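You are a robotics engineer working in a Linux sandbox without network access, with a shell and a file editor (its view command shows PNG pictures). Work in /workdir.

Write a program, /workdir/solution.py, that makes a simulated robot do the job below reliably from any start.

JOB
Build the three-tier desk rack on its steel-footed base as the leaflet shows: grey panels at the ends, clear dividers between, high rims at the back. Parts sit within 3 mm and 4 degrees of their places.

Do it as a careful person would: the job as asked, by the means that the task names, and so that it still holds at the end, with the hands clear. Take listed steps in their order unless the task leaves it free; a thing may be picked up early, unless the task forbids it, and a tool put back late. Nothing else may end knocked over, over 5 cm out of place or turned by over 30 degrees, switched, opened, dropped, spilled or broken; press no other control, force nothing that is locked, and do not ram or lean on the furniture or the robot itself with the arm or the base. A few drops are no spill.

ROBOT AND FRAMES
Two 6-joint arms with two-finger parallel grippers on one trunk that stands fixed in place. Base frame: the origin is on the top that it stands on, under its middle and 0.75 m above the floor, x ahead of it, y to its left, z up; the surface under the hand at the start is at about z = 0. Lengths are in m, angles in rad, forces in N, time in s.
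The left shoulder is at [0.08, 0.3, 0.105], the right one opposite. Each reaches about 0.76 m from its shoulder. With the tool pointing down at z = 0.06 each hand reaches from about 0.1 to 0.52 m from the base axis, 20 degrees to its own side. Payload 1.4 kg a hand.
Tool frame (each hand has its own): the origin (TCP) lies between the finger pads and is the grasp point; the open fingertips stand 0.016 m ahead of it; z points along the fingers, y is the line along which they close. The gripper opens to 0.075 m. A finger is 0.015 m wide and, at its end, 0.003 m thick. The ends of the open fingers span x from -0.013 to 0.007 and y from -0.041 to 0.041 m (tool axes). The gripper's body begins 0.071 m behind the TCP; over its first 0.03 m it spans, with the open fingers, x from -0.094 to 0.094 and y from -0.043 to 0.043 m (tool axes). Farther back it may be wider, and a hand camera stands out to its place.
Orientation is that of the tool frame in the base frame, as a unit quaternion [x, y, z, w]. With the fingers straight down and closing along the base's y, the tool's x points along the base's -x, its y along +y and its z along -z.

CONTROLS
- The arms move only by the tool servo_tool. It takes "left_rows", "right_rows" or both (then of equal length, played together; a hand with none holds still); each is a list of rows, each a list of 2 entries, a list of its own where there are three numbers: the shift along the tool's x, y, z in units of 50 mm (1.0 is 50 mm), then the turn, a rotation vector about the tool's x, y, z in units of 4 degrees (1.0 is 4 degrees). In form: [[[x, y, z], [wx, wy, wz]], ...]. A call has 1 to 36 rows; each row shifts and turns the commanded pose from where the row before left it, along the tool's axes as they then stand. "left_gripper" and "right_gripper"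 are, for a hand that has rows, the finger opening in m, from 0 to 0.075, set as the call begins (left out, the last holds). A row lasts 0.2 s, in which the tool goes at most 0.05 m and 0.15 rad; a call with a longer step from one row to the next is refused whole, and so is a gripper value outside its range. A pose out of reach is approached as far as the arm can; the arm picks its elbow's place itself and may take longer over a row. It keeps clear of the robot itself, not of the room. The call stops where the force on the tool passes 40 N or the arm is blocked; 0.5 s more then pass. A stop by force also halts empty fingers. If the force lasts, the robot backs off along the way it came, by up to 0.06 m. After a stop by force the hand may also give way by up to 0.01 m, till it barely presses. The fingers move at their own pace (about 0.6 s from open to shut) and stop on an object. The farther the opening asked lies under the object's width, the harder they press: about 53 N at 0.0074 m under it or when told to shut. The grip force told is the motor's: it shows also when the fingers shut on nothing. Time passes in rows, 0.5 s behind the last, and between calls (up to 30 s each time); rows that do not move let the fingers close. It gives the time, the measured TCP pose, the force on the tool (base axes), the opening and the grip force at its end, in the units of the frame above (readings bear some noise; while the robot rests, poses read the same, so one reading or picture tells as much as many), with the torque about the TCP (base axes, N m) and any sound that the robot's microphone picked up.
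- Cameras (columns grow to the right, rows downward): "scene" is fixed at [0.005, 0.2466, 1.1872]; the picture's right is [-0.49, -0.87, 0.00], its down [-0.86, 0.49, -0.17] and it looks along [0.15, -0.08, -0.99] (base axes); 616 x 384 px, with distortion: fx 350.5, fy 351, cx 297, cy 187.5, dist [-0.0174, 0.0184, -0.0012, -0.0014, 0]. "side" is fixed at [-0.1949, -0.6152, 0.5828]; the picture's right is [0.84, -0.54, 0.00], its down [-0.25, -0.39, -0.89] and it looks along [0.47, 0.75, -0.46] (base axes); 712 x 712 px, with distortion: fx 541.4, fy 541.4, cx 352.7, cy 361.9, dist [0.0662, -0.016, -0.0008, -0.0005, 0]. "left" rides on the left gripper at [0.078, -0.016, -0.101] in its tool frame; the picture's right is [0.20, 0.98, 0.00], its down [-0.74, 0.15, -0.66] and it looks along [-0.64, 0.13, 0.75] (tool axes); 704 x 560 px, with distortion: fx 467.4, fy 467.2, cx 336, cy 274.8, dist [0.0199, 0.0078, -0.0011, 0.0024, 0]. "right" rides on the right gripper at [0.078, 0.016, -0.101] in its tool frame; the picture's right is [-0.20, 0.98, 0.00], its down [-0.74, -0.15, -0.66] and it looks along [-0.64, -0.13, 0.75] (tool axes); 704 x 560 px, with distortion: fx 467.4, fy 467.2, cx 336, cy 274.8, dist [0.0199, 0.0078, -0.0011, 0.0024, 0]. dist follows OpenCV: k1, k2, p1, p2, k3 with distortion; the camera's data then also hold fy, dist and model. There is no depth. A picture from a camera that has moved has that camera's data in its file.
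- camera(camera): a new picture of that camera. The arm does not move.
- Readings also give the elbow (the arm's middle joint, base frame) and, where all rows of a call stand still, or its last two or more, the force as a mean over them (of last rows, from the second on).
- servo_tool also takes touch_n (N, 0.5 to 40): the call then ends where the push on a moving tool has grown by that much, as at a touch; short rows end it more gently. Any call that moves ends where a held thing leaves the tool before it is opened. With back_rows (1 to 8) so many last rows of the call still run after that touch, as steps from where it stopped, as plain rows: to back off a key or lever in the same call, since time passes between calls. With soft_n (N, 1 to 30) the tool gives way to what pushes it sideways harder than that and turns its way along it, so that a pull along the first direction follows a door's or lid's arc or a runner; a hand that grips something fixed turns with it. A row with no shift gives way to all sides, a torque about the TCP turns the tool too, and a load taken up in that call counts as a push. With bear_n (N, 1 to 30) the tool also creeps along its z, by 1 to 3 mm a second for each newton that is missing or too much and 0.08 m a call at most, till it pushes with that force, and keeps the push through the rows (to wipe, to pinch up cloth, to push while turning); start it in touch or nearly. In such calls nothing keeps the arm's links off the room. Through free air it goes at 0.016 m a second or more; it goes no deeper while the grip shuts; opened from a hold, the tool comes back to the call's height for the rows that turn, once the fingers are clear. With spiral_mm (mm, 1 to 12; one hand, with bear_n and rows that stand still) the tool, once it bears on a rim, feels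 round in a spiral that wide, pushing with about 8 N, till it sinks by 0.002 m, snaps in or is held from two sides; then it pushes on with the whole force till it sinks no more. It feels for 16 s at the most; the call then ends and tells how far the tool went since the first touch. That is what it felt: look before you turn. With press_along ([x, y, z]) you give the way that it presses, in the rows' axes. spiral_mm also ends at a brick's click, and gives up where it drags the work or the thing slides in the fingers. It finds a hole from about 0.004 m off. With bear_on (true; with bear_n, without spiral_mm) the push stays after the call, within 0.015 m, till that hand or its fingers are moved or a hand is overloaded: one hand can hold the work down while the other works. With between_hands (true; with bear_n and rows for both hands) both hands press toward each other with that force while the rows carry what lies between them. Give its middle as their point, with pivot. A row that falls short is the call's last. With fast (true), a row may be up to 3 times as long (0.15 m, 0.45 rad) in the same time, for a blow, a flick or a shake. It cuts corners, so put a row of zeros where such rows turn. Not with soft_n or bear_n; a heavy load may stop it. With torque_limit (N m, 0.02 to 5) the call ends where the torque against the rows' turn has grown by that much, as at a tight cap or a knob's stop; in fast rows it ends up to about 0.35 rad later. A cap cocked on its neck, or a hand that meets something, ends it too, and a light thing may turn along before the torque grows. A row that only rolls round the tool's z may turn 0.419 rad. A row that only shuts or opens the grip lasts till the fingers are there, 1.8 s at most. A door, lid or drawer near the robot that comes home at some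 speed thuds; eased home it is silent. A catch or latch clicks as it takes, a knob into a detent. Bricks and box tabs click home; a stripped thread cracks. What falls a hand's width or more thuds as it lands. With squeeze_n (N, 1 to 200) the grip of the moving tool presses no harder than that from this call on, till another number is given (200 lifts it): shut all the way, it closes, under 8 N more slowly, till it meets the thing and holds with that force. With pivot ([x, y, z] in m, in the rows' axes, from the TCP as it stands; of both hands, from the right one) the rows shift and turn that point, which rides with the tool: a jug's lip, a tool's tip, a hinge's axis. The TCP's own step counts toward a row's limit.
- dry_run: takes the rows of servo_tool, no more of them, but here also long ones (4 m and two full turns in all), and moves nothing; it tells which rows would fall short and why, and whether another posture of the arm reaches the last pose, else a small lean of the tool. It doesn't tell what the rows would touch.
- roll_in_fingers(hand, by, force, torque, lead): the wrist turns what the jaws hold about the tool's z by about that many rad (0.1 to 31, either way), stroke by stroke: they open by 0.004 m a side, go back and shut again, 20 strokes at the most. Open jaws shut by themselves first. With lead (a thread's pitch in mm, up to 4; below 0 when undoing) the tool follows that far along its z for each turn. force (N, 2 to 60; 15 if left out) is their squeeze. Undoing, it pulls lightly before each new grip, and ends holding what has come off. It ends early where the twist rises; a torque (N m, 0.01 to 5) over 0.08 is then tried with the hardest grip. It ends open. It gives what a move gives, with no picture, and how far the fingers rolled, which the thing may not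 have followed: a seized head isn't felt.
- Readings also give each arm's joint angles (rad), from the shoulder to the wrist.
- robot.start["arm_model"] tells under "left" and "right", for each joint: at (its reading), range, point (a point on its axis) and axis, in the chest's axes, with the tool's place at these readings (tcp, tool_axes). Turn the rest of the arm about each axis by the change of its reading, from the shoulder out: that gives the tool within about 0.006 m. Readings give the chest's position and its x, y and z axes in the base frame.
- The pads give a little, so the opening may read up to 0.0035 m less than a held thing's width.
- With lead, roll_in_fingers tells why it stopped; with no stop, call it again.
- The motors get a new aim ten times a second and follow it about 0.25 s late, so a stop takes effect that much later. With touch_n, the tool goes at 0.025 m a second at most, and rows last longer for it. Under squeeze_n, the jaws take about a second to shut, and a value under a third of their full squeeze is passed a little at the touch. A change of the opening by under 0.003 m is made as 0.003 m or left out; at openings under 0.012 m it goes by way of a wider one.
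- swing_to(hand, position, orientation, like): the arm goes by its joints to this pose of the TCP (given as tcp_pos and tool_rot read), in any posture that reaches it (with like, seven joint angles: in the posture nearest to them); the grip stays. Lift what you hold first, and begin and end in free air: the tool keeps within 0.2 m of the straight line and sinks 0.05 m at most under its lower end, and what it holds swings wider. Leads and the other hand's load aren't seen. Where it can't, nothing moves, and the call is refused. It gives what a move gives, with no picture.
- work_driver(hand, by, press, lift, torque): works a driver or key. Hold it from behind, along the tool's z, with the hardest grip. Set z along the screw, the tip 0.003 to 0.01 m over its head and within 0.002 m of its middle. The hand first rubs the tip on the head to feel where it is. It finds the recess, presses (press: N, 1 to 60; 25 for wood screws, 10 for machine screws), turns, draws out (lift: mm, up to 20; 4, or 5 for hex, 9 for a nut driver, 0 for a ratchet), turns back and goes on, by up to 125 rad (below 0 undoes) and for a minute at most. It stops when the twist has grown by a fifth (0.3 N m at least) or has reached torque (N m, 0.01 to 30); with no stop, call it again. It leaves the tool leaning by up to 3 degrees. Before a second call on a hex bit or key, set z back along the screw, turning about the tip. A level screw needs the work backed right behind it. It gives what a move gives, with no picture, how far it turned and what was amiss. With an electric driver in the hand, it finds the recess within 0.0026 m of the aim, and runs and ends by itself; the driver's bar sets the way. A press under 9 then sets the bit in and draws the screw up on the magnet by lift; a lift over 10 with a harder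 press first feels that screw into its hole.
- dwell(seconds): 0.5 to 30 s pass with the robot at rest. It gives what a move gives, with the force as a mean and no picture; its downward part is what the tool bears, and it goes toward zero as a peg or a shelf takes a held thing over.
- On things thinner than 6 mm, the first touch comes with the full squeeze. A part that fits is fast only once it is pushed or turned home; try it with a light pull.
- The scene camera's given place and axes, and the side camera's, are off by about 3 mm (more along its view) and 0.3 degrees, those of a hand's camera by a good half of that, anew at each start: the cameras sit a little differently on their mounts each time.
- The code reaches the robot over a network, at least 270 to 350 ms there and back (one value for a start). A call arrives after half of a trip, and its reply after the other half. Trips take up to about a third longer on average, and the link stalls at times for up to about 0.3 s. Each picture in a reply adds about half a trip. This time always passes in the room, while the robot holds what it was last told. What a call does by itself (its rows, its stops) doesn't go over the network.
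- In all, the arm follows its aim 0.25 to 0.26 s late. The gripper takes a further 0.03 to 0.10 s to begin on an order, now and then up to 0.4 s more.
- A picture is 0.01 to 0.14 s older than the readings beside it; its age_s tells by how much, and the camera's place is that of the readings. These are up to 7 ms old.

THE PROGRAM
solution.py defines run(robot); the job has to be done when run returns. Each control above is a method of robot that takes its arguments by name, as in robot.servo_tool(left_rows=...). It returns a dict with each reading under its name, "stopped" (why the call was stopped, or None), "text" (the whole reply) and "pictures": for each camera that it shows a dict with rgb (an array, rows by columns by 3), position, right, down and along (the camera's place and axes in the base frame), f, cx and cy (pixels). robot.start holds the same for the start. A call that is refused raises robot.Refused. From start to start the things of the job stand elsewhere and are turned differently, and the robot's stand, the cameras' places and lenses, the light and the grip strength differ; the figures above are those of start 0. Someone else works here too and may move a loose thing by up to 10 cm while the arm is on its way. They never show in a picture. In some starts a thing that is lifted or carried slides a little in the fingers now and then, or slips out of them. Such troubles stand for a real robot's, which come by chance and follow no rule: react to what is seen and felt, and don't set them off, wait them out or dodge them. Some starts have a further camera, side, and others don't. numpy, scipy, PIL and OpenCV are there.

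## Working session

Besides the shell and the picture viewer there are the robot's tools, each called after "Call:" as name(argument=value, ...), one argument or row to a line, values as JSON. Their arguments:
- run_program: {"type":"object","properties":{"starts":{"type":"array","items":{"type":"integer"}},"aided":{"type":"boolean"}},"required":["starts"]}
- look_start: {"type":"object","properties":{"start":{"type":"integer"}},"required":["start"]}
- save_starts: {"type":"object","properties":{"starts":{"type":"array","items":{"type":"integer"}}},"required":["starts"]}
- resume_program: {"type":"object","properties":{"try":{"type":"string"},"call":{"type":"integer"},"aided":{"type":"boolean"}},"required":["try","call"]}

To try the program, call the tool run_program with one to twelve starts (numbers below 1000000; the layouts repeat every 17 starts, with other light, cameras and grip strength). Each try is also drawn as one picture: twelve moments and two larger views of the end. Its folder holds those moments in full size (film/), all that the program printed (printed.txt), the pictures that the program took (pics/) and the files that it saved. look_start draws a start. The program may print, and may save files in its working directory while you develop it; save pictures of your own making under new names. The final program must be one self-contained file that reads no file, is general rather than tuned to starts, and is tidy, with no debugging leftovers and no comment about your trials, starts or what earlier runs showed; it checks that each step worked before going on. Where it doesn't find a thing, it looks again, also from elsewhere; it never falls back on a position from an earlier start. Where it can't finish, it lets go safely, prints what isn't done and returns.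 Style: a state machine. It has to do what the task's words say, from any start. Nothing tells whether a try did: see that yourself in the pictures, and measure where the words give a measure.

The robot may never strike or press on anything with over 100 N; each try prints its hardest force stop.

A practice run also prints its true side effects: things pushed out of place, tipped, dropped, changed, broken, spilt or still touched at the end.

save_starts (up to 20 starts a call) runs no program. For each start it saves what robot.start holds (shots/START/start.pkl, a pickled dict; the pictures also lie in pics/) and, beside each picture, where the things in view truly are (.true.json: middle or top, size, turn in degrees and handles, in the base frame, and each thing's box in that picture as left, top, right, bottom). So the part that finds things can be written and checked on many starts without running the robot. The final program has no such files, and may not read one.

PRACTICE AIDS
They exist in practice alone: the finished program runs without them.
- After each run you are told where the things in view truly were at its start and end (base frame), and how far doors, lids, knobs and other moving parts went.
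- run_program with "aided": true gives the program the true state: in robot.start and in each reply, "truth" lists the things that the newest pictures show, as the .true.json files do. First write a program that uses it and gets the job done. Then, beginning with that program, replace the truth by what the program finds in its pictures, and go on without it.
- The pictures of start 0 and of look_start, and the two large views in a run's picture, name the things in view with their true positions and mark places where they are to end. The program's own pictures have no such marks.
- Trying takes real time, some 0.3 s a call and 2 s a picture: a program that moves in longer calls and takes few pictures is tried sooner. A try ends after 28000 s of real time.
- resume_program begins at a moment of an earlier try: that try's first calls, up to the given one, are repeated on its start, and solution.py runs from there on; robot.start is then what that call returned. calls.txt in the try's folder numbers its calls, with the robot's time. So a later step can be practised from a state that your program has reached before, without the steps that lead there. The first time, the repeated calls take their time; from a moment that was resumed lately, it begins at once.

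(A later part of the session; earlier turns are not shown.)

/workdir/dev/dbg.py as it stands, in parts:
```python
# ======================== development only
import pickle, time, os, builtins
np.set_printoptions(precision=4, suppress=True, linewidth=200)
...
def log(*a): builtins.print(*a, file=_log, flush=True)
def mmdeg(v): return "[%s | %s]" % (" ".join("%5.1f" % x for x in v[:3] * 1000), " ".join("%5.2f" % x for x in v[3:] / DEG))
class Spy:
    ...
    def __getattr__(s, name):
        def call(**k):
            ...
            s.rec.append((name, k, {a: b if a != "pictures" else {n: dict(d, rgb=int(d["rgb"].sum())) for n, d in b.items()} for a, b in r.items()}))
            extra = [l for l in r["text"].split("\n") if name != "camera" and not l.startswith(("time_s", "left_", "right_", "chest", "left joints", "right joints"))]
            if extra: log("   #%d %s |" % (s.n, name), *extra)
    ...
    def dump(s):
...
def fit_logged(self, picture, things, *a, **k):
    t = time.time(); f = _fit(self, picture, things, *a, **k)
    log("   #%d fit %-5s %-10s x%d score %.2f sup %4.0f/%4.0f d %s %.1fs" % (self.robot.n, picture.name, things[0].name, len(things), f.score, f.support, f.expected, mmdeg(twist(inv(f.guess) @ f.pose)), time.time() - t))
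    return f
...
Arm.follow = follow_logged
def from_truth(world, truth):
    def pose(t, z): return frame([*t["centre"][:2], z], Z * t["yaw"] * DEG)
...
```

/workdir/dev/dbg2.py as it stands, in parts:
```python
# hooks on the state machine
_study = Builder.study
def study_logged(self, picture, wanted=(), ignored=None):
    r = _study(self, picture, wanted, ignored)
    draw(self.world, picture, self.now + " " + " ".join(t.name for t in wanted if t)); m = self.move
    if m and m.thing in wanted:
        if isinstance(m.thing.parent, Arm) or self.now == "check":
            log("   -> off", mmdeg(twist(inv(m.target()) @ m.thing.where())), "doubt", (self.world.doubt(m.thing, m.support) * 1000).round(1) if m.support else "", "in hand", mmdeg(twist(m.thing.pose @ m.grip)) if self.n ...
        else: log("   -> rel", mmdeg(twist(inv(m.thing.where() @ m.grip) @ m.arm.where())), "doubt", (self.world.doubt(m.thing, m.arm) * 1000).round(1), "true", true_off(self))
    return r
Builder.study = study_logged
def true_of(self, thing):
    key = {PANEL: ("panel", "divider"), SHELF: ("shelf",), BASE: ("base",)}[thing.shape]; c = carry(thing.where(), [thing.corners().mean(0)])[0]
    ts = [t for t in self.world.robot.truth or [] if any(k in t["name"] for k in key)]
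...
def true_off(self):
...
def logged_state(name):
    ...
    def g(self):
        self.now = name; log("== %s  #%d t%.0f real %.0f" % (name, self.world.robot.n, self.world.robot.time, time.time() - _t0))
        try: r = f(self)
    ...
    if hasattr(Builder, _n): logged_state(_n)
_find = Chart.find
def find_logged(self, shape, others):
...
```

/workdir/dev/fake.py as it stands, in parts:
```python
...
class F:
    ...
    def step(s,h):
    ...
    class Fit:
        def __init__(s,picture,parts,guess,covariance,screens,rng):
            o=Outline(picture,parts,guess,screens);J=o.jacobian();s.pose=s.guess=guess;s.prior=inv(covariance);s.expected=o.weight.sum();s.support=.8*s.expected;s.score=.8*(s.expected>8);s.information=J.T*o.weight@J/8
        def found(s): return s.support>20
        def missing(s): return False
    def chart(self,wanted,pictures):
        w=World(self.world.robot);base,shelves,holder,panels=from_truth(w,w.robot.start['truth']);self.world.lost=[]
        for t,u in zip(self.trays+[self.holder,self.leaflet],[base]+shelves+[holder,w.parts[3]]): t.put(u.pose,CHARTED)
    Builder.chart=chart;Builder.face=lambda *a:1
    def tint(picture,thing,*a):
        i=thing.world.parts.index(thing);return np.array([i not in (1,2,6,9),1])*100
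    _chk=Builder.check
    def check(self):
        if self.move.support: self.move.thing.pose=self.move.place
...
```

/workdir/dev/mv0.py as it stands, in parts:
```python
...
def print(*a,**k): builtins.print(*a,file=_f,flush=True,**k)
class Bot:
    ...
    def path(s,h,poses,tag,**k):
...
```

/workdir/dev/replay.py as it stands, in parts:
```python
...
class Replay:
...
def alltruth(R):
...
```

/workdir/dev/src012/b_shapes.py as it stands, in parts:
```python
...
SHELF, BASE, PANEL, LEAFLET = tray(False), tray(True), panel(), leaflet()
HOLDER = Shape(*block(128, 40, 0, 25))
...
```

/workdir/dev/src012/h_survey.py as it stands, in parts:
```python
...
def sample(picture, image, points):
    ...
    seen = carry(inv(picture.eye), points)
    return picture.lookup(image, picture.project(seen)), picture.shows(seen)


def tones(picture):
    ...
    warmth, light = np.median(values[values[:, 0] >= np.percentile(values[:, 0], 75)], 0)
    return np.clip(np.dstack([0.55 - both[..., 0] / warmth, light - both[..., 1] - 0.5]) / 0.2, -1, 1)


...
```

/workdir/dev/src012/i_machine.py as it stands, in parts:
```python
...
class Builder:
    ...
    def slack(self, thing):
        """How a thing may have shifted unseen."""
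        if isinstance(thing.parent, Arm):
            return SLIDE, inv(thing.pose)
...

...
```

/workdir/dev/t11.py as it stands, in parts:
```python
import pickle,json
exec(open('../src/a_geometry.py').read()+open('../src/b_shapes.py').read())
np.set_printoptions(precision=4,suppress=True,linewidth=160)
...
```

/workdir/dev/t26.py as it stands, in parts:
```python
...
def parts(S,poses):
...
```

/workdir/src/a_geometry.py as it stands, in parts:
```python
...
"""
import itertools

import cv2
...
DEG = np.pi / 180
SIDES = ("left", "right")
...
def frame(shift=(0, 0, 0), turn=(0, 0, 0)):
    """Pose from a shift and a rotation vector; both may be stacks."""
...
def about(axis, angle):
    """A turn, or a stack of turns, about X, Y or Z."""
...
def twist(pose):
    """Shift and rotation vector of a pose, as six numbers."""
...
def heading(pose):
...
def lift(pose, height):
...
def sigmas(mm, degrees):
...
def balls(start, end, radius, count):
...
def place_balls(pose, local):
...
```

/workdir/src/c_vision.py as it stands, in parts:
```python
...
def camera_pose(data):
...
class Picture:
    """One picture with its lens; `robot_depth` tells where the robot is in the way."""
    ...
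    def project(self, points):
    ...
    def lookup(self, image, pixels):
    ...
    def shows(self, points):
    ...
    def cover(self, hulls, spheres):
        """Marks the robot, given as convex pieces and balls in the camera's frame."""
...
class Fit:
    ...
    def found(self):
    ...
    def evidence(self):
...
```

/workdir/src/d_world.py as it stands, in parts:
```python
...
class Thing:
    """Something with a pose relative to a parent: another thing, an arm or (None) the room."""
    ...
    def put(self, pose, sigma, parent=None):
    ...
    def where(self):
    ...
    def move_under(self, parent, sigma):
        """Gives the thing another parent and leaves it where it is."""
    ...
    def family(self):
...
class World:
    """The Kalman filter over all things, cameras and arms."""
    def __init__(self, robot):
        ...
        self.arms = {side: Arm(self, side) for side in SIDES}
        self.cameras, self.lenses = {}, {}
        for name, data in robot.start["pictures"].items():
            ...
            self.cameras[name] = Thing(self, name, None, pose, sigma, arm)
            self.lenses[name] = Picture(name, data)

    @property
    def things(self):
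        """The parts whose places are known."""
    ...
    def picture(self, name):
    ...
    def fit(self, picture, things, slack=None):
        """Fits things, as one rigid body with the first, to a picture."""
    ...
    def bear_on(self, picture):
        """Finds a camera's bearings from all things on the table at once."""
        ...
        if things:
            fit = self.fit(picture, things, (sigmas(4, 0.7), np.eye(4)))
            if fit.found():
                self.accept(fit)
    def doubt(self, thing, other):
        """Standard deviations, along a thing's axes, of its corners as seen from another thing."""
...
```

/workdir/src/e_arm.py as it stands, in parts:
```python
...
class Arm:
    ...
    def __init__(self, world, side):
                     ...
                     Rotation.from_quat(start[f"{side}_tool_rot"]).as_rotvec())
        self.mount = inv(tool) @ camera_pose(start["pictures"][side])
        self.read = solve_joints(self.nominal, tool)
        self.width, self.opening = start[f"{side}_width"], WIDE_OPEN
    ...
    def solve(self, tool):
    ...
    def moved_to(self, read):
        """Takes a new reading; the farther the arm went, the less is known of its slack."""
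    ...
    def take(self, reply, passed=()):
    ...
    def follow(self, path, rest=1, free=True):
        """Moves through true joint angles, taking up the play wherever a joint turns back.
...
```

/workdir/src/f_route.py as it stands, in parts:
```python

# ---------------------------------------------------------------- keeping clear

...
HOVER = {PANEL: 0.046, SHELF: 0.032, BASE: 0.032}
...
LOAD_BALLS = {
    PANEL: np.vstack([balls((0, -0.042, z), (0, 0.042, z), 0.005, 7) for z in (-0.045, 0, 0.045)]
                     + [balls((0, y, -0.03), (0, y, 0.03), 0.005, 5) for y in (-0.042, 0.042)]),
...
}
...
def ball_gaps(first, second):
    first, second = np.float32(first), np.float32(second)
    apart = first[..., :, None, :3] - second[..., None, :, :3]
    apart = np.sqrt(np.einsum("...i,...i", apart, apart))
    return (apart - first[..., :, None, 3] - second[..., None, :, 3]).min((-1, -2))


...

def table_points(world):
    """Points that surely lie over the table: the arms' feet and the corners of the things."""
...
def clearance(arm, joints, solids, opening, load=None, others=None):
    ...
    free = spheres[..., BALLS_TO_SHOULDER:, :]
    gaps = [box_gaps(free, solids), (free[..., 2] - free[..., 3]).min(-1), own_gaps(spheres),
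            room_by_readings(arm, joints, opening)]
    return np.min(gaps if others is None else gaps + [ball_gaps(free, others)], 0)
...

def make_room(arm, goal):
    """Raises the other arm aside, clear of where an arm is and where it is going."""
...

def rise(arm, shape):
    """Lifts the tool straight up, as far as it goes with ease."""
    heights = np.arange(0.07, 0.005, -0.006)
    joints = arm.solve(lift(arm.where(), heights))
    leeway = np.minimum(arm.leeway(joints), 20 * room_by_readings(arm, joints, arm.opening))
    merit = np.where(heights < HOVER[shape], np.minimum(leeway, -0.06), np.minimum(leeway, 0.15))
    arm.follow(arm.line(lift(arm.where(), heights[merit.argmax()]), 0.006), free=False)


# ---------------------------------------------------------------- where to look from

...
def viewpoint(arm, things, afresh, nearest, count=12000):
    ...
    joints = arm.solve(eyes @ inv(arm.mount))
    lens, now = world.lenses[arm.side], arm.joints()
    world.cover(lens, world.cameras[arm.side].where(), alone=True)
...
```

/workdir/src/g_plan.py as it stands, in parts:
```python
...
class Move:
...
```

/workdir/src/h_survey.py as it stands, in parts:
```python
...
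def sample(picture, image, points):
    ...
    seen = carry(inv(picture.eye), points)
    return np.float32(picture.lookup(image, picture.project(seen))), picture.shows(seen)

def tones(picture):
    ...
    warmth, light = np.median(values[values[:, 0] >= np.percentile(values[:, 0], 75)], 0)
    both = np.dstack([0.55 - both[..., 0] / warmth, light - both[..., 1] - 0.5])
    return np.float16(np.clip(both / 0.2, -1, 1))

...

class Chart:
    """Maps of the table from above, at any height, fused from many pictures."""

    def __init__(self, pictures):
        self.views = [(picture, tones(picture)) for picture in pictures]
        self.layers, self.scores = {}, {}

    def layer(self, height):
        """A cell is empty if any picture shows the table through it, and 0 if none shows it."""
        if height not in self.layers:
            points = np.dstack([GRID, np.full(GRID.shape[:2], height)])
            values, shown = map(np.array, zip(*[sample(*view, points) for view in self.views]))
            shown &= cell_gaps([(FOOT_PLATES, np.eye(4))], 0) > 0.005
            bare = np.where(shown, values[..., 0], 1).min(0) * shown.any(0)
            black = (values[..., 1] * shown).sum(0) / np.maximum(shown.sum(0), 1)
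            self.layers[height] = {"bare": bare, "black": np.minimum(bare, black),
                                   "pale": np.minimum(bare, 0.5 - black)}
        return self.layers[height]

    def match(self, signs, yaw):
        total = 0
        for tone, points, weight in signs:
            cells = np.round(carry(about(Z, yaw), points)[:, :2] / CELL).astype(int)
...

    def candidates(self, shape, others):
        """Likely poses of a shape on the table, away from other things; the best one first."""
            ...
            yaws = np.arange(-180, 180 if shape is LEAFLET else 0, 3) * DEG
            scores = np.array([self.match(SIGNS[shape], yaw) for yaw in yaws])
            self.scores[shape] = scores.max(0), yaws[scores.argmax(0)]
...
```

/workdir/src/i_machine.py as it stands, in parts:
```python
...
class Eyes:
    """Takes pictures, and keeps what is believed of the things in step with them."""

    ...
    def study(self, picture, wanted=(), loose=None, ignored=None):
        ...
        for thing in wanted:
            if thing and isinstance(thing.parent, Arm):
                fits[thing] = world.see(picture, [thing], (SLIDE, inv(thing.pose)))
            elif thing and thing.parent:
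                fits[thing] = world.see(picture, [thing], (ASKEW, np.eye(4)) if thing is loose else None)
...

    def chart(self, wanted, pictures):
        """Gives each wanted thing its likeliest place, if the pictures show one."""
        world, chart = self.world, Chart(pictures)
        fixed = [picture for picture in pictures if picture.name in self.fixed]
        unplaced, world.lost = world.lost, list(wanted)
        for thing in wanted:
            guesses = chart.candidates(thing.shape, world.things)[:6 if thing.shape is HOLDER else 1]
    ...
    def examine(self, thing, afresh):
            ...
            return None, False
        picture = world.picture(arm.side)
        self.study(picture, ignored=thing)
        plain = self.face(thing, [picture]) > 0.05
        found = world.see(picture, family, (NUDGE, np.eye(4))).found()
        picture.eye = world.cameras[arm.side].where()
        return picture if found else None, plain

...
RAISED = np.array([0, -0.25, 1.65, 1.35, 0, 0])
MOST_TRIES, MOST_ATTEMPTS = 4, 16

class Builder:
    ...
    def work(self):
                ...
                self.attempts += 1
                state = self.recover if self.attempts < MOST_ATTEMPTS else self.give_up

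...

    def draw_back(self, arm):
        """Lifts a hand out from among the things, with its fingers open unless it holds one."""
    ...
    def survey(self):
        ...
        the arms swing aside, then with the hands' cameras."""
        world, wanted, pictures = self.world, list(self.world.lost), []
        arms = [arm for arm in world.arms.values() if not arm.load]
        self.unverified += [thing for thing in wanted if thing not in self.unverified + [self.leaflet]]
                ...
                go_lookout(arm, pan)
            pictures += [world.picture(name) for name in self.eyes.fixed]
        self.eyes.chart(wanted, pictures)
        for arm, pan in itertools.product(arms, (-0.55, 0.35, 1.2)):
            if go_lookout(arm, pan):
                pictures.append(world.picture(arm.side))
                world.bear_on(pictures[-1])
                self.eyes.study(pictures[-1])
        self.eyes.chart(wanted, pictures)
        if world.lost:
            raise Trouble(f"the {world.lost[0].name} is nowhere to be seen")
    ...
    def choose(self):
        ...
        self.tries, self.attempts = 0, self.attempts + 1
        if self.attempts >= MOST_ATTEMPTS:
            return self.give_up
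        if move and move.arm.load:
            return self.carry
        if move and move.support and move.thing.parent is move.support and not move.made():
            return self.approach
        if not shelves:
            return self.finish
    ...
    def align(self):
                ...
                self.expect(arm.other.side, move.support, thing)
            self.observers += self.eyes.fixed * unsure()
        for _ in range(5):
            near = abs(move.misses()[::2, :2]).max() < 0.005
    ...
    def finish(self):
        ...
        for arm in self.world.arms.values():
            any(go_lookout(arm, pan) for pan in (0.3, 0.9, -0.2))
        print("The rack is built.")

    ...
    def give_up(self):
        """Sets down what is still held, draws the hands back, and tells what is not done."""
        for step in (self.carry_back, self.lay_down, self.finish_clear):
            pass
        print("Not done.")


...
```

```bash
cd /workdir; python - <<'E'
def sub(path, old, new, n=1):
    s=open(path).read(); assert s.count(old)>=1, (path, old); open(path,'w').write(s.replace(old,new) if n==0 else s.replace(old,new,n))
m='src/i_machine.py'
sub(m,'''        for step in (self.carry_back, self.lay_down, self.finish_clear):
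            pass
        print("Not done.")
''','''        for step, arm in itertools.product((self.lay_down, self.draw_back, retire),
                                           self.world.arms.values()):
            with contextlib.suppress(Trouble, self.world.robot.Refused):
                step(arm)
        placed = self.base.family() if self.base else []
        left = [thing.name for thing in self.trays + self.panels
                if thing not in placed or self.move and thing is self.move.thing]
        print("Not done; not in place:", ", ".join(left))
''')
sub(m,'''            any(go_lookout(arm, pan) for pan in (0.3, 0.9, -0.2))
''','''            retire(arm)
''')
sub(m,'''    def draw_back(self, arm):''','''    def lay_down(self, arm):
        """Lowers what a hand holds onto whatever is under it, and takes it as left there."""
        if arm.load and arm.pinches():
            depths = np.arange(0, 0.5, 0.003)
            spheres = place_balls(lift(arm.load.where(), -depths), LOAD_BALLS[arm.load.shape])
            gaps = np.minimum(box_gaps(spheres, surroundings(self.world, [arm.load])), heights(spheres))
            arm.follow(arm.line(lift(arm.where(), -depths[(gaps <= 0).argmax()]), 0.005), free=False)
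        if arm.load:
            arm.load.move_under(None, CHARTED)
        arm.load = None

    def draw_back(self, arm):''')
sub(m,"state = self.recover if self.attempts < MOST_ATTEMPTS else self.give_up","state = self.recover if self.attempts < 1.5 * MOST_ATTEMPTS else self.give_up")
sub(m,'''        if self.attempts >= MOST_ATTEMPTS:
            return self.give_up
        if move and move.arm.load:
            return self.carry
''','''        if move and move.arm.load:
            return self.carry
        if self.attempts >= MOST_ATTEMPTS and shelves:
            return self.give_up
''')
sub(m,"MOST_TRIES, MOST_ATTEMPTS = 4, 16","MOST_TRIES, MOST_ATTEMPTS = 4, 14")
sub(m,'''            if thing and isinstance(thing.parent, Arm):''','''            if isinstance(thing.parent, Arm):''')
sub(m,'''            elif thing and thing.parent:''','''            elif thing.parent:''')
sub('src/a_geometry.py',"import itertools\n","import contextlib\nimport itertools\n")
f='src/f_route.py'
sub(f,'''def table_points(world):''','''def heights(spheres):
    """Least gap between each set of balls and the table."""
    return (spheres[..., 2] - spheres[..., 3]).min(-1)


def table_points(world):''')
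sub(f,"(free[..., 2] - free[..., 3]).min(-1), own_gaps(spheres),\n            room_by_readings(arm, joints, opening)]","heights(free), own_gaps(spheres),\n            room_by_readings(arm, joints, opening)]")
sub(f,'''def make_room(arm, goal):''','''def retire(arm):
    """Raises an arm well clear of the things."""
    return any(go_lookout(arm, pan) for pan in (0.3, 0.9, -0.2))


def make_room(arm, goal):''')
s=open(f).read(); i=s.index('def rise('); j=s.index('# ------',i)
s=s[:i]+'''def rise(arm, shape):
    """Lifts the tool straight up, as far as it goes with ease."""
    ways = np.arange(0.07, 0.005, -0.006)
    joints = arm.solve(lift(arm.where(), ways))
    leeway = np.minimum(arm.leeway(joints), 20 * room_by_readings(arm, joints, arm.opening))
    merit = np.minimum(leeway, np.where(ways < HOVER[shape], -0.06, 0.15))
    arm.follow(arm.line(lift(arm.where(), ways[merit.argmax()]), 0.006), free=False)


'''+s[j:]
open(f,'w').write(s)

d='dev/dbg2.py'
s=open(d).read()
i=s.index('def true_of(')
s='''# hooks on the state machine
B = [None]
_study = Eyes.study
def study_logged(eyes, picture, wanted=(), loose=None, ignored=None):
    r = _study(eyes, picture, wanted, loose, ignored); self = B[0]
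    draw(self.world, picture, self.now + " " + " ".join(t.name for t in wanted if t)); m = self.move
    if m and m.thing in wanted:
        if isinstance(m.thing.parent, Arm) or self.now == "check":
            log("   -> off", mmdeg(twist(inv(m.target()) @ m.thing.where())), "doubt", (self.world.doubt(m.thing, m.support) * 1000).round(1) if m.support else "", "in hand", mmdeg(twist(m.thing.pose @ m.grip)) if self.now != "check" else "", "true", true_off(self))
        else: log("   -> rel", mmdeg(twist(inv(m.thing.where() @ m.grip) @ m.arm.where())), "doubt", (self.world.doubt(m.thing, m.arm) * 1000).round(1), "true", true_off(self))
    return r
Eyes.study = study_logged
'''+s[i:]
s=s.replace('self.now = name; log(','B[0] = self; self.now = name; log(')
i=s.index('_find = Chart.find')
s=s[:i]+'''_cand = Chart.candidates
def cand_logged(self, shape, others):
    r = _cand(self, shape, others); sc = self.scores[SHELF if shape is BASE else shape][0]
    log("   chart", {SHELF: "tray", BASE: "base", HOLDER: "holder", LEAFLET: "leaflet"}.get(shape), len(self.views), "views", ["%.2f (%.2f %.2f %.0f)" % (sc[tuple(np.round((p[:2, 3] - GRID[0, 0]) / CELL).astype(int))], *p[:2, 3], heading(p) / DEG) for p in r[:4]])
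    return r
Chart.candidates = cand_logged
_face = Eyes.face
def face_logged(self, thing, pictures):
    r = _face(self, thing, pictures); log("   face margin %.2f heading %.0f" % (r, heading(thing.pose) / DEG)); return r
Eyes.face = face_logged
_identify = Builder.identify
def identify(self):
    r = _identify(self)
    log("   shades", [(t.name[:5], round(float(np.mean(v or 0)), 2), len(v)) for t, v in self.shades.items()])
    for t in self.trays + [self.holder, self.leaflet]: log("   found", t.name, t.where()[:3, 3].round(4), round(heading(t.where()) / DEG, 1))
    return None if SURVEY_ONLY else r
Builder.identify = identify
SURVEY_ONLY = False
def run(robot):
    import resource
    spy = Spy(robot)
    try: Builder(spy).work()
    finally: spy.dump(); log("real", time.time() - _t0, "rss", resource.getrusage(0).ru_maxrss // 1024)
MOST_ATTEMPTS = 8
'''
open(d,'w').write(s)
sub('dev/dbg.py','''    log("   #%d fit %-5s %-10s x%d score %.2f sup %4.0f/%4.0f d %s %.1fs" % (self.robot.n, picture.name, things[0].name, len(things), f.score, f.support, f.expected, mmdeg(twist(inv(f.guess) @ f.pose)), time.time() - t))''','''    if f.expected >= 8: log("   #%d fit %-5s %-10s x%d score %.2f sup %4.0f/%4.0f d %s need %.0f%s %.1fs" % (self.robot.n, picture.name, things[0].name, len(things), f.score, f.support, f.expected, mmdeg(twist(inv(f.guess) @ f.pose)), f.least_support, " wide" * bool(a), time.time() - t))''')
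sub('dev/dbg.py','''"chest", "left joints"''','''"chest", "head pan", "left joints"''')
sub('dev/dbg.py','''def from_truth(world, truth):''','''_loosen = Thing.loosen
def loosen_logged(self, sigma, *a):
    if sys._getframe(1).f_code.co_name == "see": log("   ~~ wide fit taken for", self.name)
    _loosen(self, sigma, *a)
Thing.loosen = loosen_logged
def from_truth(world, truth):''')
sub('dev/dbg.py',"import pickle, time, os, builtins","import pickle, time, os, sys, builtins")
k='dev/fake.py'
s=open(k).read(); i=s.index("    def chart(self,wanted")
s=s[:i]+'''    def chart(self,wanted,pictures):
        w=World(self.world.robot);base,shelves,holder,panels=from_truth(w,w.robot.start['truth']);self.world.lost=[];b=B[0]
        for t,u in zip(b.trays+[b.holder,b.leaflet],[base]+shelves+[holder,w.parts[3]]): t.put(u.pose,CHARTED)
    Eyes.chart=chart;Eyes.face=lambda *a:1
    def values_on(picture,image,thing,points):
        i=thing.world.parts.index(thing);return [float(i in (0,6,9))]*10
    run(F(sys.argv[1]))
'''
s=s.replace("s.expected=o.weight.sum();","s.expected=o.weight.sum();s.least_support=20;").replace("        def missing(s): return False","        def missing(s): return False\n        def evidence(s): return s.support")
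open(k,'w').write(s)
E
cat > dev/t32.py <<'E'
from replay import *
draw=lambda *a:None
out=[];log=lambda *a:out.append(' '.join(map(str,a)))
import resource
for d in sys.argv[1:]:
    R=Replay(d);truth=alltruth(R);spy=Spy(R);b=Builder(spy);B[0]=b;w=b.world;b.now='t';pics=[];hand=[]
    if '009' in d:
      for name in b.eyes.fixed: p=w.lenses[name];w.cover(p,w.cameras[name].where());pics.append(p)
    for n,k,r in list(R.rec):
        rep=getattr(R,n)(**k)
        if n!='camera':
            for a in w.arms.values(): a.take(rep)
        elif k['camera'] in SIDES: hand.append((k['camera'],rep,{s:a.read.copy() for s,a in w.arms.items()}))
        else: p=Picture(k['camera'],rep['pictures'][k['camera']]);w.cover(p,w.cameras[p.name].where());pics.append(p)
        if len(hand)==6: break
    if os.environ.get('NOSIDE'): pics=[p for p in pics if p.name=='scene'];b.eyes.fixed=['scene']
    def rep_(tag):
        line=d[-7:]+tag
        for th,keys in [(t,('shelf','base')) for t in b.trays]+[(b.holder,0),(b.leaflet,('leaflet',))]:
            ts=[t for t in R.start['truth']+truth if any(k in t['name'] for k in keys)] if keys else [dict(centre=[np.median([t['centre'][0] for t in truth if 'grey' in t['name']][:4]),np.mean([f([t['centre'][1] for t in truth if 'grey' in t['name']][:4]) for f in (min,max)])],yaw=90)]
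            pose=th.where();t=min(ts,key=lambda t:norm(t['centre'][:2]-pose[:2,3]));per=180 if th is b.holder else 360
            line+=' | %s %3.0f %4.0f'%('LOST' if th in w.lost else t.get('name','h')[:4],1000*norm(t['centre'][:2]-pose[:2,3]),(heading(pose)/DEG-t['yaw']+per/2)%per-per/2)
        print(line,flush=True)
    wanted=list(w.lost);t0=time.time();out.clear();b.eyes.chart(wanted,pics);rep_(' A')
    if os.environ.get('V'): print('\n'.join(o for o in out if 'holder' in o or 'chart' in o))
    for side,rep,reads in hand:
        for s,q in reads.items(): w.arms[s].moved_to(q)
        p=Picture(side,rep['pictures'][side]);w.cover(p,w.cameras[side].where());out.clear();w.bear_on(p);b.eyes.study(p);pics.append(p)
    out.clear();b.eyes.chart(wanted,pics);rep_(' C')
    if os.environ.get('V'): print('\n'.join(o for o in out if 'holder' in o or 'chart' in o))
    print('   ',[o.split("'")[1][:4] if "'" in o else '-' for o in out if 'chart' in o],'%.0fs'%(time.time()-t0),resource.getrusage(0).ru_maxrss//1024,'MB')
E
dev/build.sh dev/dbg.py dev/dbg2.py; cd dev; export OMP_NUM_THREADS=1 OPENBLAS_NUM_THREADS=1; (python t32.py ../runs/012_start{65,2,43,51,52} > /tmp/a0 2>&1 & python t32.py ../runs/012_start{54,55,56,59,63} > /tmp/a1 2>&1; wait); cat /tmp/a0 /tmp/a1 | tail -50
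```

```text
   #0 fit scene shelf      x1 score 0.59 sup  152/ 250 d [  2.6   9.1   1.5 |  0.05  0.00  0.73] need 28 0.4s
   #0 fit side  shelf      x1 score 0.45 sup   56/ 109 d [  3.7  -5.6  -0.2 | -0.01  0.05 -0.17] need 30 0.2s
   face margin 0.72 heading 126
   #0 fit scene shelf      x1 score 0.59 sup  150/ 249 d [ -1.6   0.1  -1.0 |  0.05  0.01  0.41] need 28 0.4s
   #0 fit side  shelf      x1 score 0.76 sup  112/ 139 d [ -0.1  -0.0  -3.6 | -0.18 -0.09  0.06] need 24 0.0s
   #0 fit scene shelf      x1 score 0.60 sup  153/ 248 d [  0.2   0.0   0.5 |  0.04  0.01  0.03] need 21 0.0s
   #0 fit side  shelf      x1 score 0.76 sup   78/  97 d [ -0.2   0.1  -0.3 | -0.08 -0.03  0.01] need 21 0.0s
   chart tray 10 views ['0.92 (0.21 0.42 -96)', '0.87 (0.24 0.04 -123)']
   #0 fit scene shelf      x1 score 0.62 sup  127/ 203 d [  3.7   2.7  -0.2 |  0.05 -0.02  1.27] need 27 0.4s
   #0 fit side  shelf      x1 score 0.61 sup   72/ 111 d [ -0.9   1.7  -0.7 |  0.06  0.04  0.85] need 32 0.2s
   #0 fit scene shelf      x1 score 0.61 sup  147/ 237 d [  3.2   2.9  -1.8 |  0.06 -0.02  1.02] need 27 0.4s
   #0 fit side  shelf      x1 score 0.47 sup  116/ 220 d [ -4.4  -4.2  -0.3 |  0.02 -0.08 -2.91] need 30 0.3s
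   #0 fit scene shelf      x1 score 0.63 sup  131/ 206 d [ -2.9  -1.8   1.0 | -0.05  0.02  1.41] need 28 0.4s
   #0 fit side  shelf      x1 score 0.66 sup   83/ 115 d [ -0.2  -2.5  -1.0 |  0.00 -0.01  0.45] need 32 0.2s
   #0 fit scene shelf      x1 score 0.64 sup  156/ 237 d [ -2.7  -2.6   0.6 | -0.03  0.03  1.64] need 27 0.4s
   #0 fit side  shelf      x1 score 0.55 sup  119/ 224 d [ -0.2  -3.5  -1.7 | -0.02  0.08  1.00] need 30 0.3s
   face margin 0.17 heading -96
   #0 fit scene shelf      x1 score 0.63 sup  131/ 206 d [ -2.9  -1.8   1.0 | -0.05  0.02  1.41] need 28 0.4s
   #0 fit side  shelf      x1 score 0.65 sup   84/ 115 d [ -0.3  -0.9  -2.8 |  0.00  0.01 -0.31] need 24 0.2s
   #0 fit scene shelf      x1 score 0.65 sup  157/ 237 d [  0.2  -0.3   0.9 | -0.03  0.02  0.13] need 21 0.0s
   #0 fit side  shelf      x1 score 0.56 sup  122/ 211 d [ -0.1  -0.1  -0.7 | -0.03  0.10 -0.10] need 22 0.0s
   chart tray 10 views ['0.87 (0.24 0.04 -123)']
   #0 fit scene shelf      x1 score 0.67 sup  153/ 223 d [ -3.9   0.0   3.8 | -0.09  0.03  0.38] need 27 0.5s
   #0 fit side  shelf      x1 score 0.75 sup   33/  38 d [ -0.1   2.3   2.4 | -0.02 -0.11  0.18] need 36 0.1s
   #0 fit scene shelf      x1 score 0.63 sup  130/ 198 d [ -5.8  -0.0   2.3 | -0.05  0.01  0.35] need 27 0.5s
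   #0 fit scene shelf      x1 score 0.66 sup  151/ 223 d [  5.8   1.4   0.7 |  0.04 -0.03  0.26] need 27 0.5s
   #0 fit side  shelf      x1 score 0.58 sup   33/  52 d [ -1.2  -3.7   1.6 |  0.04  0.12  0.48] need 36 0.2s
   #0 fit scene shelf      x1 score 0.63 sup  133/ 204 d [  5.6   1.3   0.8 |  0.03 -0.01  0.28] need 27 0.5s
   face margin 0.18 heading 57
   #0 fit scene shelf      x1 score 0.67 sup  153/ 223 d [ -3.9   0.0   3.8 | -0.09  0.03  0.38] need 27 0.5s
   #0 fit side  shelf      x1 score 0.73 sup   32/  38 d [  0.2   1.9   1.9 | -0.02 -0.06 -0.13] need 25 0.1s
   #0 fit scene shelf      x1 score 0.63 sup  130/ 199 d [  0.3  -0.5   1.3 | -0.04  0.03  0.02] need 21 0.0s
   chart leaflet 10 views ['0.84 (0.63 -0.15 -87)']
   #0 fit scene leaflet    x1 score 0.88 sup   67/  71 d [ -5.1  -7.8  -1.0 |  0.06  0.00 -0.58] need 29 0.1s
   #0 fit side  leaflet    x1 score 0.81 sup  112/ 131 d [ -4.0  10.2  -3.9 | -0.10  0.04  0.23] need 22 0.0s
   #0 fit scene leaflet    x1 score 0.87 sup   66/  71 d [  0.1  -0.8  -1.2 |  0.09 -0.02 -0.05] need 21 0.0s
   #0 fit side  leaflet    x1 score 0.81 sup  120/ 141 d [ -4.6   7.8  -3.7 | -0.10  0.04  0.09] need 22 0.0s
   chart holder 10 views ['0.63 (0.30 -0.28 -90)', '0.55 (0.30 -0.32 -90)']
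   #0 fit scene holder     x7 score 0.74 sup   83/ 107 d [ -1.2  -1.2   1.5 | -0.01 -0.04  0.19] need 27 1.0s
   #0 fit side  holder     x7 score 0.65 sup  314/ 471 d [  1.2  -8.5   3.1 |  0.23  0.18 -0.15] need 38 1.5s
   #0 fit scene holder     x7 score 0.69 sup   82/ 107 d [-40.4  -1.4  -2.3 | -0.02 -0.09  0.25] need 27 0.9s
   #0 fit side  holder     x7 score 0.61 sup  316/ 487 d [-39.5  -9.8   4.2 |  0.23  0.13 -0.19] need 39 1.0s
   #0 fit scene holder     x7 score 0.74 sup   83/ 107 d [ -0.0   2.9   1.6 | -0.02 -0.03  0.26] need 27 0.7s
   #0 fit side  holder     x7 score 0.65 sup  314/ 470 d [  2.6  -4.6   3.2 |  0.21  0.18 -0.07] need 38 0.9s
   #0 fit scene holder     x7 score 0.75 sup   84/ 107 d [  0.1   3.1   1.0 | -0.01 -0.04  0.29] need 27 0.6s
   #0 fit side  holder     x7 score 0.63 sup  307/ 471 d [  1.0  -6.3   1.7 |  0.06 -0.10 -0.31] need 25 0.7s
   #0 fit scene holder     x7 score 0.74 sup   83/ 107 d [  0.1   1.9   0.9 | -0.05 -0.01  0.04] need 22 0.1s
   #0 fit side  holder     x7 score 0.65 sup  312/ 471 d [  1.1  -3.8   2.0 |  0.19  0.20 -0.03] need 24 0.7s
start63 C | blac   1    0 | blac   1    0 | rack   2    0 | h   4   -0 | leaf   3   -0
    [] 61s 365 MB
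```

```bash
cat /tmp/a0 /tmp/a1 | grep -E '^start|MB|chart (holder|leaflet) 10|Error' | cut -c1-170
```

```text
start65 A | blac  76  -47 | rack  74  -40 | rack  83   99 | h   5   -0 | leaf 1399  -83
   chart leaflet 10 views ['0.65 (0.57 -0.50 -99)', '0.49 (0.66 -0.62 -6)', '0.45 (0.64 -0.39 171)']
   chart holder 10 views ['0.68 (0.30 -0.48 -90)', '0.49 (0.30 -0.44 -90)']
start65 C | blac  13 -177 | blac  14  179 | rack   8   -1 | h   2    0 | leaf  14    1
    [] 69s 328 MB
   chart leaflet 10 views ['0.70 (0.63 0.13 -90)', '0.53 (0.72 0.30 -159)', '0.52 (0.70 0.30 -156)', '0.51 (0.65 -0.42 3)']
   chart holder 10 views ['0.64 (0.28 0.03 -90)', '0.53 (0.28 -0.02 -90)', '0.51 (0.28 0.07 -90)']
    [] 61s 333 MB
start43 A | blac   4    0 | blac   4   -0 | rack   3    0 | h   2    0 | leaf   2   -0
   chart leaflet 10 views ['0.87 (0.52 -0.35 -72)']
   chart holder 10 views ['0.63 (0.30 -0.47 -90)', '0.49 (0.30 -0.43 -90)', '0.46 (0.30 -0.51 -90)']
start43 C | blac   5    0 | blac   5   -0 | rack   4    0 | h   3    0 | leaf   3   -0
    [] 76s 343 MB
start51 A | blac   5    0 | blac   6   -0 | rack   7    0 | h   7    0 | leaf   5   -0
   chart leaflet 10 views ['0.84 (0.49 -0.12 -81)']
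   chart holder 10 views ['0.54 (0.25 -0.12 -90)', '0.52 (0.25 -0.17 -90)', '0.50 (-0.08 -0.74 -90)', '0.44 (0.25 -0.54 -159)']
start51 C | blac   5    0 | blac   6   -0 | rack   5    0 | h   4   -0 | leaf   3   -0
    [] 80s 345 MB
start52 A | blac   7    1 | blac   7   -0 | rack   4    0 | h   3    0 | leaf   6   -0
   chart leaflet 10 views ['0.86 (0.53 -0.06 -99)']
   chart holder 10 views ['0.63 (0.25 -0.22 -93)', '0.61 (0.25 -0.18 -90)', '0.54 (0.25 -0.27 -90)']
start52 C | blac   5   -0 | blac   5    0 | rack   2    0 | h   2    0 | leaf   6   -0
    [] 62s 362 MB
start54 A | blac   1    0 | rack   4    1 | blac   5   -0 | h   6   -0 | leaf   8   -0
   chart leaflet 10 views ['0.78 (0.60 -0.05 -99)']
   chart holder 10 views ['0.52 (0.30 -0.08 -90)', '0.44 (0.37 -0.50 -171)', '0.43 (0.33 -0.50 -171)', '0.43 (0.28 -0.51 -171)']
start54 C | blac   2    0 | rack   3    1 | blac   6   -0 | h   8   -0 | leaf  10   -0
    [] 73s 333 MB
start55 A | blac   6    0 | blac   5    0 | rack   4   -0 | h   6   -0 | leaf   6   -0
   chart leaflet 10 views ['0.86 (0.51 -0.10 -96)']
   chart holder 10 views ['0.58 (0.24 -0.23 -93)', '0.53 (0.24 -0.27 -90)', '0.45 (0.24 -0.18 -90)']
start55 C | blac   4    1 | blac   4    0 | rack   2    0 | h   3   -0 | leaf   4   -0
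    [] 69s 359 MB
start56 A | blac   3   -0 | rack   2    1 | blac   2   -0 | h   1    0 | leaf   3   -0
   chart leaflet 10 views ['0.75 (0.54 -0.21 -84)']
   chart holder 10 views ['0.55 (0.30 -0.27 -90)', '0.49 (0.30 -0.32 -90)', '0.41 (0.30 -0.36 -93)', '0.40 (0.21 -0.68 -177)']
start56 C | blac   2   -0 | rack   1    1 | blac   3   -0 | h   1    0 | leaf   3   -0
    [] 77s 359 MB
start59 A | blac   5    0 | blac   4    1 | rack   4   -0 | h   3   -0 | leaf   5    0
   chart leaflet 10 views ['0.83 (0.52 -0.17 -78)']
   chart holder 10 views ['0.60 (0.24 -0.17 -90)', '0.49 (0.24 -0.21 -93)', '0.44 (-0.06 -0.74 -90)', '0.44 (0.24 -0.13 -87)']
start59 C | blac   3    0 | blac   3    0 | rack   2   -0 | h   3   -0 | leaf   2   -0
    [] 79s 365 MB
start63 A | blac   4    0 | blac   2    0 | rack   4    0 | h   5   -0 | leaf   6   -0
   chart leaflet 10 views ['0.84 (0.63 -0.15 -87)']
   chart holder 10 views ['0.63 (0.30 -0.28 -90)', '0.55 (0.30 -0.32 -90)']
start63 C | blac   1    0 | blac   1    0 | rack   2    0 | h   4   -0 | leaf   3   -0
    [] 61s 365 MB
```

```bash
cd /workdir; python - <<'E'
def sub(path, old, new, n=1):
    s=open(path).read(); assert s.count(old)>=1, (path, old); open(path,'w').write(s.replace(old,new) if n==0 else s.replace(old,new,n))
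h='src/h_survey.py'
s=open(h).read(); i=s.index('class Chart:'); j=s.index('    def match(')
s=s[:i]+'''class Chart:
    """Maps of the table from above, at several heights, fused from many pictures."""

    def __init__(self):
        self.open = cell_gaps([(FOOT_PLATES, np.eye(4))], 0) > 0.005
        self.views = {points[0, 2]: [] for signs in SIGNS.values() for _, points, _ in signs}
        self.scores = {}

    def add(self, picture):
        image, self.scores = tones(picture), {}
        for height, views in self.views.items():
            values, shown = sample(picture, image, np.dstack([GRID, np.full(self.open.shape, height)]))
            views.append((np.float16(values), shown & self.open))

    def layer(self, height, tone):
        """A cell is empty if any picture shows the table through it, and 0 if none shows it."""
        values, shown = map(np.array, zip(*self.views[height]))
        bare = np.where(shown, values[..., 0], 1).min(0) * shown.any(0)
        black = (values[..., 1] * shown).sum(0) / np.maximum(shown.sum(0), 1)
        return np.float32(np.minimum(bare, {"bare": 1, "black": black, "pale": 0.5 - black}[tone]))

'''+s[j:]
i=s.index('    def match('); j=s.index('    def candidates(')
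s=s[:i]+'''    def match(self, signs, yaws):
        """For each heading and cell: how well the signs of a shape fit there."""
        total = np.zeros((len(yaws), *self.open.shape), np.float32)
        for tone, points, weight in signs:
            layer = self.layer(points[0, 2], tone)
            for scores, yaw in zip(total, yaws):
                cells = np.round(carry(about(Z, yaw), points)[:, :2] / CELL).astype(int)
                reach = abs(cells).max()
                kernel = np.zeros((2 * reach + 1,) * 2, np.float32)
                np.add.at(kernel, tuple((cells + reach).T), weight / len(points))
                scores += cv2.filter2D(layer, -1, kernel, borderType=cv2.BORDER_CONSTANT)
        return total

'''+s[j:]
s=s.replace("scores = np.array([self.match(SIGNS[shape], yaw) for yaw in yaws])","scores = self.match(SIGNS[shape], yaws)")
s=s.replace('''    both = np.dstack([0.55 - both[..., 0] / warmth, light - both[..., 1] - 0.5])
    return np.float16(np.clip(both / 0.2, -1, 1))''','''    return np.clip(np.dstack([0.55 - both[..., 0] / warmth, light - both[..., 1] - 0.5]) / 0.2, -1, 1)''')
s=s.replace("return np.float32(picture.lookup(image, picture.project(seen))), picture.shows(seen)","return picture.lookup(image, picture.project(seen)), picture.shows(seen)")
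open(h,'w').write(s)
m='src/i_machine.py'
sub(m,'''    def chart(self, wanted, pictures):
        """Gives each wanted thing its likeliest place, if the pictures show one."""
        world, chart = self.world, Chart(pictures)
        fixed = [picture for picture in pictures if picture.name in self.fixed]
        unplaced, world.lost = world.lost, list(wanted)
''','''    def place(self, wanted, chart, fixed):
        """Gives each wanted thing its likeliest place by a chart and the fixed cameras' pictures."""
        world = self.world
        unplaced, world.lost = world.lost, list(wanted)
''')
sub(m,'''        world, wanted, pictures = self.world, list(self.world.lost), []
''','''        world, wanted, chart, fixed = self.world, list(self.world.lost), Chart(), []
''')
sub(m,'''            pictures += [world.picture(name) for name in self.eyes.fixed]
        self.eyes.chart(wanted, pictures)
''','''            for name in self.eyes.fixed:
                fixed.append(world.picture(name))
                chart.add(fixed[-1])
        self.eyes.place(wanted, chart, fixed)
''')
sub(m,'''                pictures.append(world.picture(arm.side))
                world.bear_on(pictures[-1])
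                self.eyes.study(pictures[-1])
        self.eyes.chart(wanted, pictures)
''','''                picture = world.picture(arm.side)
                world.bear_on(picture)
                self.eyes.study(picture)
                chart.add(picture)
        self.eyes.place(wanted, chart, fixed)
''')
sub('src/d_world.py','''            self.lenses[name] = Picture(name, data)
''','''            if arm:
                arm.lens = Picture(name, data)
''')
sub('src/d_world.py',"self.cameras, self.lenses = {}, {}","self.cameras = {}")
sub('src/d_world.py','''            if arm:
                arm.lens = Picture(name, data)
''','')
sub('src/e_arm.py','''        self.mount = inv(tool) @ camera_pose(start["pictures"][side])
''','''        self.lens = Picture(side, start["pictures"][side])
        self.mount = inv(tool) @ self.lens.given_pose
''')
sub('src/f_route.py',"lens, now = world.lenses[arm.side], arm.joints()","lens, now = arm.lens, arm.joints()")
sub('dev/dbg2.py','len(self.views), "views"','len(self.views[0.03]), "views"')
sub('dev/fake.py',"def chart(self,wanted,pictures):","def chart(self,wanted,*a):")
sub('dev/fake.py',"Eyes.chart=chart","Eyes.place=chart;Chart.add=lambda *a:0")
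t='dev/t32.py'
sub(t,"p=w.lenses[name];","p=Picture(name,R.start['pictures'][name]);")
sub(t,"b.eyes.chart(wanted,pics);rep_(' A')","c=Chart();[c.add(p) for p in pics];b.eyes.place(wanted,c,pics);rep_(' A')")
sub(t,"pics.append(p)\n    out.clear();b.eyes.chart(wanted,pics)","c.add(p)\n    out.clear();b.eyes.place(wanted,c,pics)")
E
dev/build.sh dev/dbg.py dev/dbg2.py; cd dev; export OMP_NUM_THREADS=1 OPENBLAS_NUM_THREADS=1; (NOSIDE=1 python t32.py ../runs/012_start{65,51} ../runs/009_start41 > /tmp/a0 2>&1 &  python fake.py 0 > /tmp/fk0 2>&1; python fake.py 8 > /tmp/fk8 2>&1; wait); grep -E '^start|MB|Error' /tmp/a0; for n in 0 8; do grep -E '^(####|!!|real)|Error|built|Not done|Setback' /tmp/fk$n | cut -c1-120; tail -3 /tmp/fk$n | cut -c1-200; done
```

```text
start65 A | blac  87  152 | rack 101  -37 | LOST 212   88 | h 553  -90 | leaf 145   94
start65 C | blac   5    2 | blac  17    2 | rack  16  180 | h  67   -2 | leaf  33   -0
    [] 28s 212 MB
start51 A | blac  10   -0 | blac  11   -0 | rack  12    0 | h  11    1 | leaf  10   -0
start51 C | blac   6    0 | blac   7   -0 | rack   7    0 | h   6    0 | leaf   6   -0
    [] 32s 234 MB
start41 A | blac   5   -0 | blac   7    0 | rack   8   -0 | h   6   -0 | leaf   8    0
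start41 C | blac   4    0 | blac   3   -0 | rack   4   -0 | h   3   -0 | leaf   5    0
    [] 31s 242 MB
#### move base by left lean 0 grip [0.    0.049 0.046] q 0.30 to [0.279 0.198 0.008] 167 on None
#### move grey panel by right lean 30 grip [-0.    -0.017  0.026] q 0.19 to [0.158 0.227 0.069] -13 on base
#### move clear divider by right lean 40 grip [-0.    -0.022  0.026] q 0.20 to [0.314 0.191 0.069] -13 on base
#### move grey panel by right lean 40 grip [-0.    -0.022  0.026] q 0.22 to [0.4   0.171 0.069] -13 on base
#### move shelf by left lean 30 grip [0.    0.049 0.046] q 0.28 to [0.279 0.199 0.11 ] 167 on base
real 31.9015052318573 rss 372
TypeError: can't multiply sequence by non-int of type 'numpy.bool'
  File "<string>", line 2221, in g
  File "<string>", line 2010, in align
TypeError: can't multiply sequence by non-int of type 'numpy.bool'
#### move base by right lean 30 grip [0.    0.049 0.046] q 0.22 to [0.298 0.102 0.008] 3 on None
#### move grey panel by right lean 10 grip [-0.    -0.006  0.026] q 0.10 to [0.182 0.102 0.07 ] 3 on base
#### move grey panel by left lean 50 grip [-0.    -0.026  0.026] q 0.13 to [0.431 0.113 0.07 ] -177 on base
real 32.99175405502319 rss 388
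TypeError: can't multiply sequence by non-int of type 'numpy.bool'
  File "<string>", line 2221, in g
  File "<string>", line 2010, in align
TypeError: can't multiply sequence by non-int of type 'numpy.bool'
```

```bash
cd /workdir; python - <<'E'
import glob,json,os
seen={}
for d in glob.glob('runs/*_start*/pics')+glob.glob('shots/*/pics'):
    n=int(d.split('start')[1].split('/')[0]) if 'start' in d else int(d.split('/')[1])
    f=d+'/000_scene.json'
    if os.path.exists(f):
        j=json.load(open(f)); seen[n]=([round(x,2) for x in j['position']],round(j['f']),os.path.exists(d+'/000_side.json'))
for n in sorted(seen): print(n,*seen[n],end=' | ')
E
```

```text
0 [0.01, 0.25, 1.19] 350 True | 1 [-0.0, 0.15, 1.17] 511 True | 2 [-0.95, -1.11, 1.58] 520 True | 3 [-0.03, 0.12, 1.19] 485 True | 4 [-0.05, 0.31, 1.18] 316 True | 5 [0.08, 0.43, 1.08] 353 True | 6 [0.46, 0.25, 1.18] 434 True | 7 [-0.91, -0.94, 0.92] 520 True | 8 [-0.05, 0.12, 1.19] 479 True | 9 [0.61, -0.33, 1.17] 473 True | 10 [0.27, -0.23, 1.16] 301 True | 11 [0.03, 0.18, 1.17] 513 True | 12 [0.37, 0.3, 1.16] 302 True | 13 [-0.18, 0.15, 1.15] 433 True | 14 [0.02, -0.2, 1.2] 450 True | 15 [-0.2, 0.05, 1.48] 520 True | 16 [-0.03, 0.02, 1.19] 484 True | 35 [-0.16, 0.31, 1.11] 372 True | 36 [0.35, 0.44, 1.27] 395 True | 37 [-0.21, -0.05, 1.47] 520 True | 39 [0.13, 0.39, 1.47] 464 True | 41 [-0.14, 0.37, 1.2] 451 True | 43 [-0.09, -0.01, 0.63] 253 True | 44 [-0.05, 0.06, 1.09] 360 True | 45 [-0.17, 0.11, 1.11] 501 True | 47 [-0.05, 0.12, 1.19] 470 True | 48 [0.02, 0.12, 1.17] 364 True | 50 [-0.02, 0.04, 1.19] 480 True | 51 [-0.12, 0.44, 1.5] 442 True | 52 [0.22, 0.29, 1.19] 344 True | 54 [0.02, 0.12, 1.2] 484 True | 55 [0.43, 0.32, 1.55] 520 True | 56 [-0.1, 0.19, 1.09] 426 True | 59 [-0.16, 0.2, 1.15] 476 True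 | 61 [0.33, -0.1, 1.16] 422 True | 63 [0.33, 0.33, 1.15] 295 True | 65 [-1.31, -1.78, 0.54] 520 True | 
```

```bash
cd /workdir; python - <<'E'
def sub(path, old, new, n=1):
    s=open(path).read(); assert s.count(old)>=1, (path, old); open(path,'w').write(s.replace(old,new) if n==0 else s.replace(old,new,n))
m='src/i_machine.py'
sub(m,'''            self.observers += self.eyes.fixed * unsure()
''','''            if unsure():
                self.observers += self.eyes.fixed
''')
sub(m,'''        plain = self.face(thing, [picture]) > 0.05
''','''        if thing.shape is HOLDER:
            self.locate(thing, thing.pose @ frame(np.outer([0, -0.044, 0.044], X)), CHARTED, [picture])
        plain = self.face(thing, [picture]) > 0.05
''')
sub('src/d_world.py','''            fit = self.fit(picture, things, (sigmas(4, 0.7), np.eye(4)))
            if fit.found():''','''            fit = self.fit(picture, things, (sigmas(4, 0.7), np.eye(4)))
            if fit.found() and fit.score > 0.52:''')
f='src/f_route.py'
sub(f,'''    first, second = np.float32(first), np.float32(second)
    apart = first[..., :, None, :3] - second[..., None, :, :3]
    apart = np.sqrt(np.einsum("...i,...i", apart, apart))
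    return (apart - first[..., :, None, 3] - second[..., None, :, 3]).min((-1, -2))
''','''    """Least gap between two sets of balls."""
    first, gap = np.float32(first), np.inf
    for ball in np.moveaxis(np.float32(second), -2, 0)[..., None, :]:
        apart = first[..., :3] - ball[..., :3]
        apart = np.sqrt(np.einsum("...i,...i", apart, apart)) - first[..., 3] - ball[..., 3]
        gap = np.minimum(gap, apart.min(-1))
    return gap
''')
E
dev/build.sh dev/dbg.py dev/dbg2.py; dev/fk.sh 0 8 2 14; for n in 0 8 2 14; do tail -1 /tmp/fk$n | cut -c1-200; done
```

```text
0: 10 moves; == finish  #245 t506 real 36;  1 The rack is built.;
8: 10 moves; == finish  #245 t501 real 35;  1 The rack is built.;
2: 9 moves; == finish  #254 t486 real 35;  1 The rack is built.;
14: 11 moves; == finish  #267 t546 real 45;  1 The rack is built.;
real 36.7036075592041 rss 221
real 34.88739228248596 rss 243
real 34.92337918281555 rss 212
real 45.2328987121582 rss 201
```

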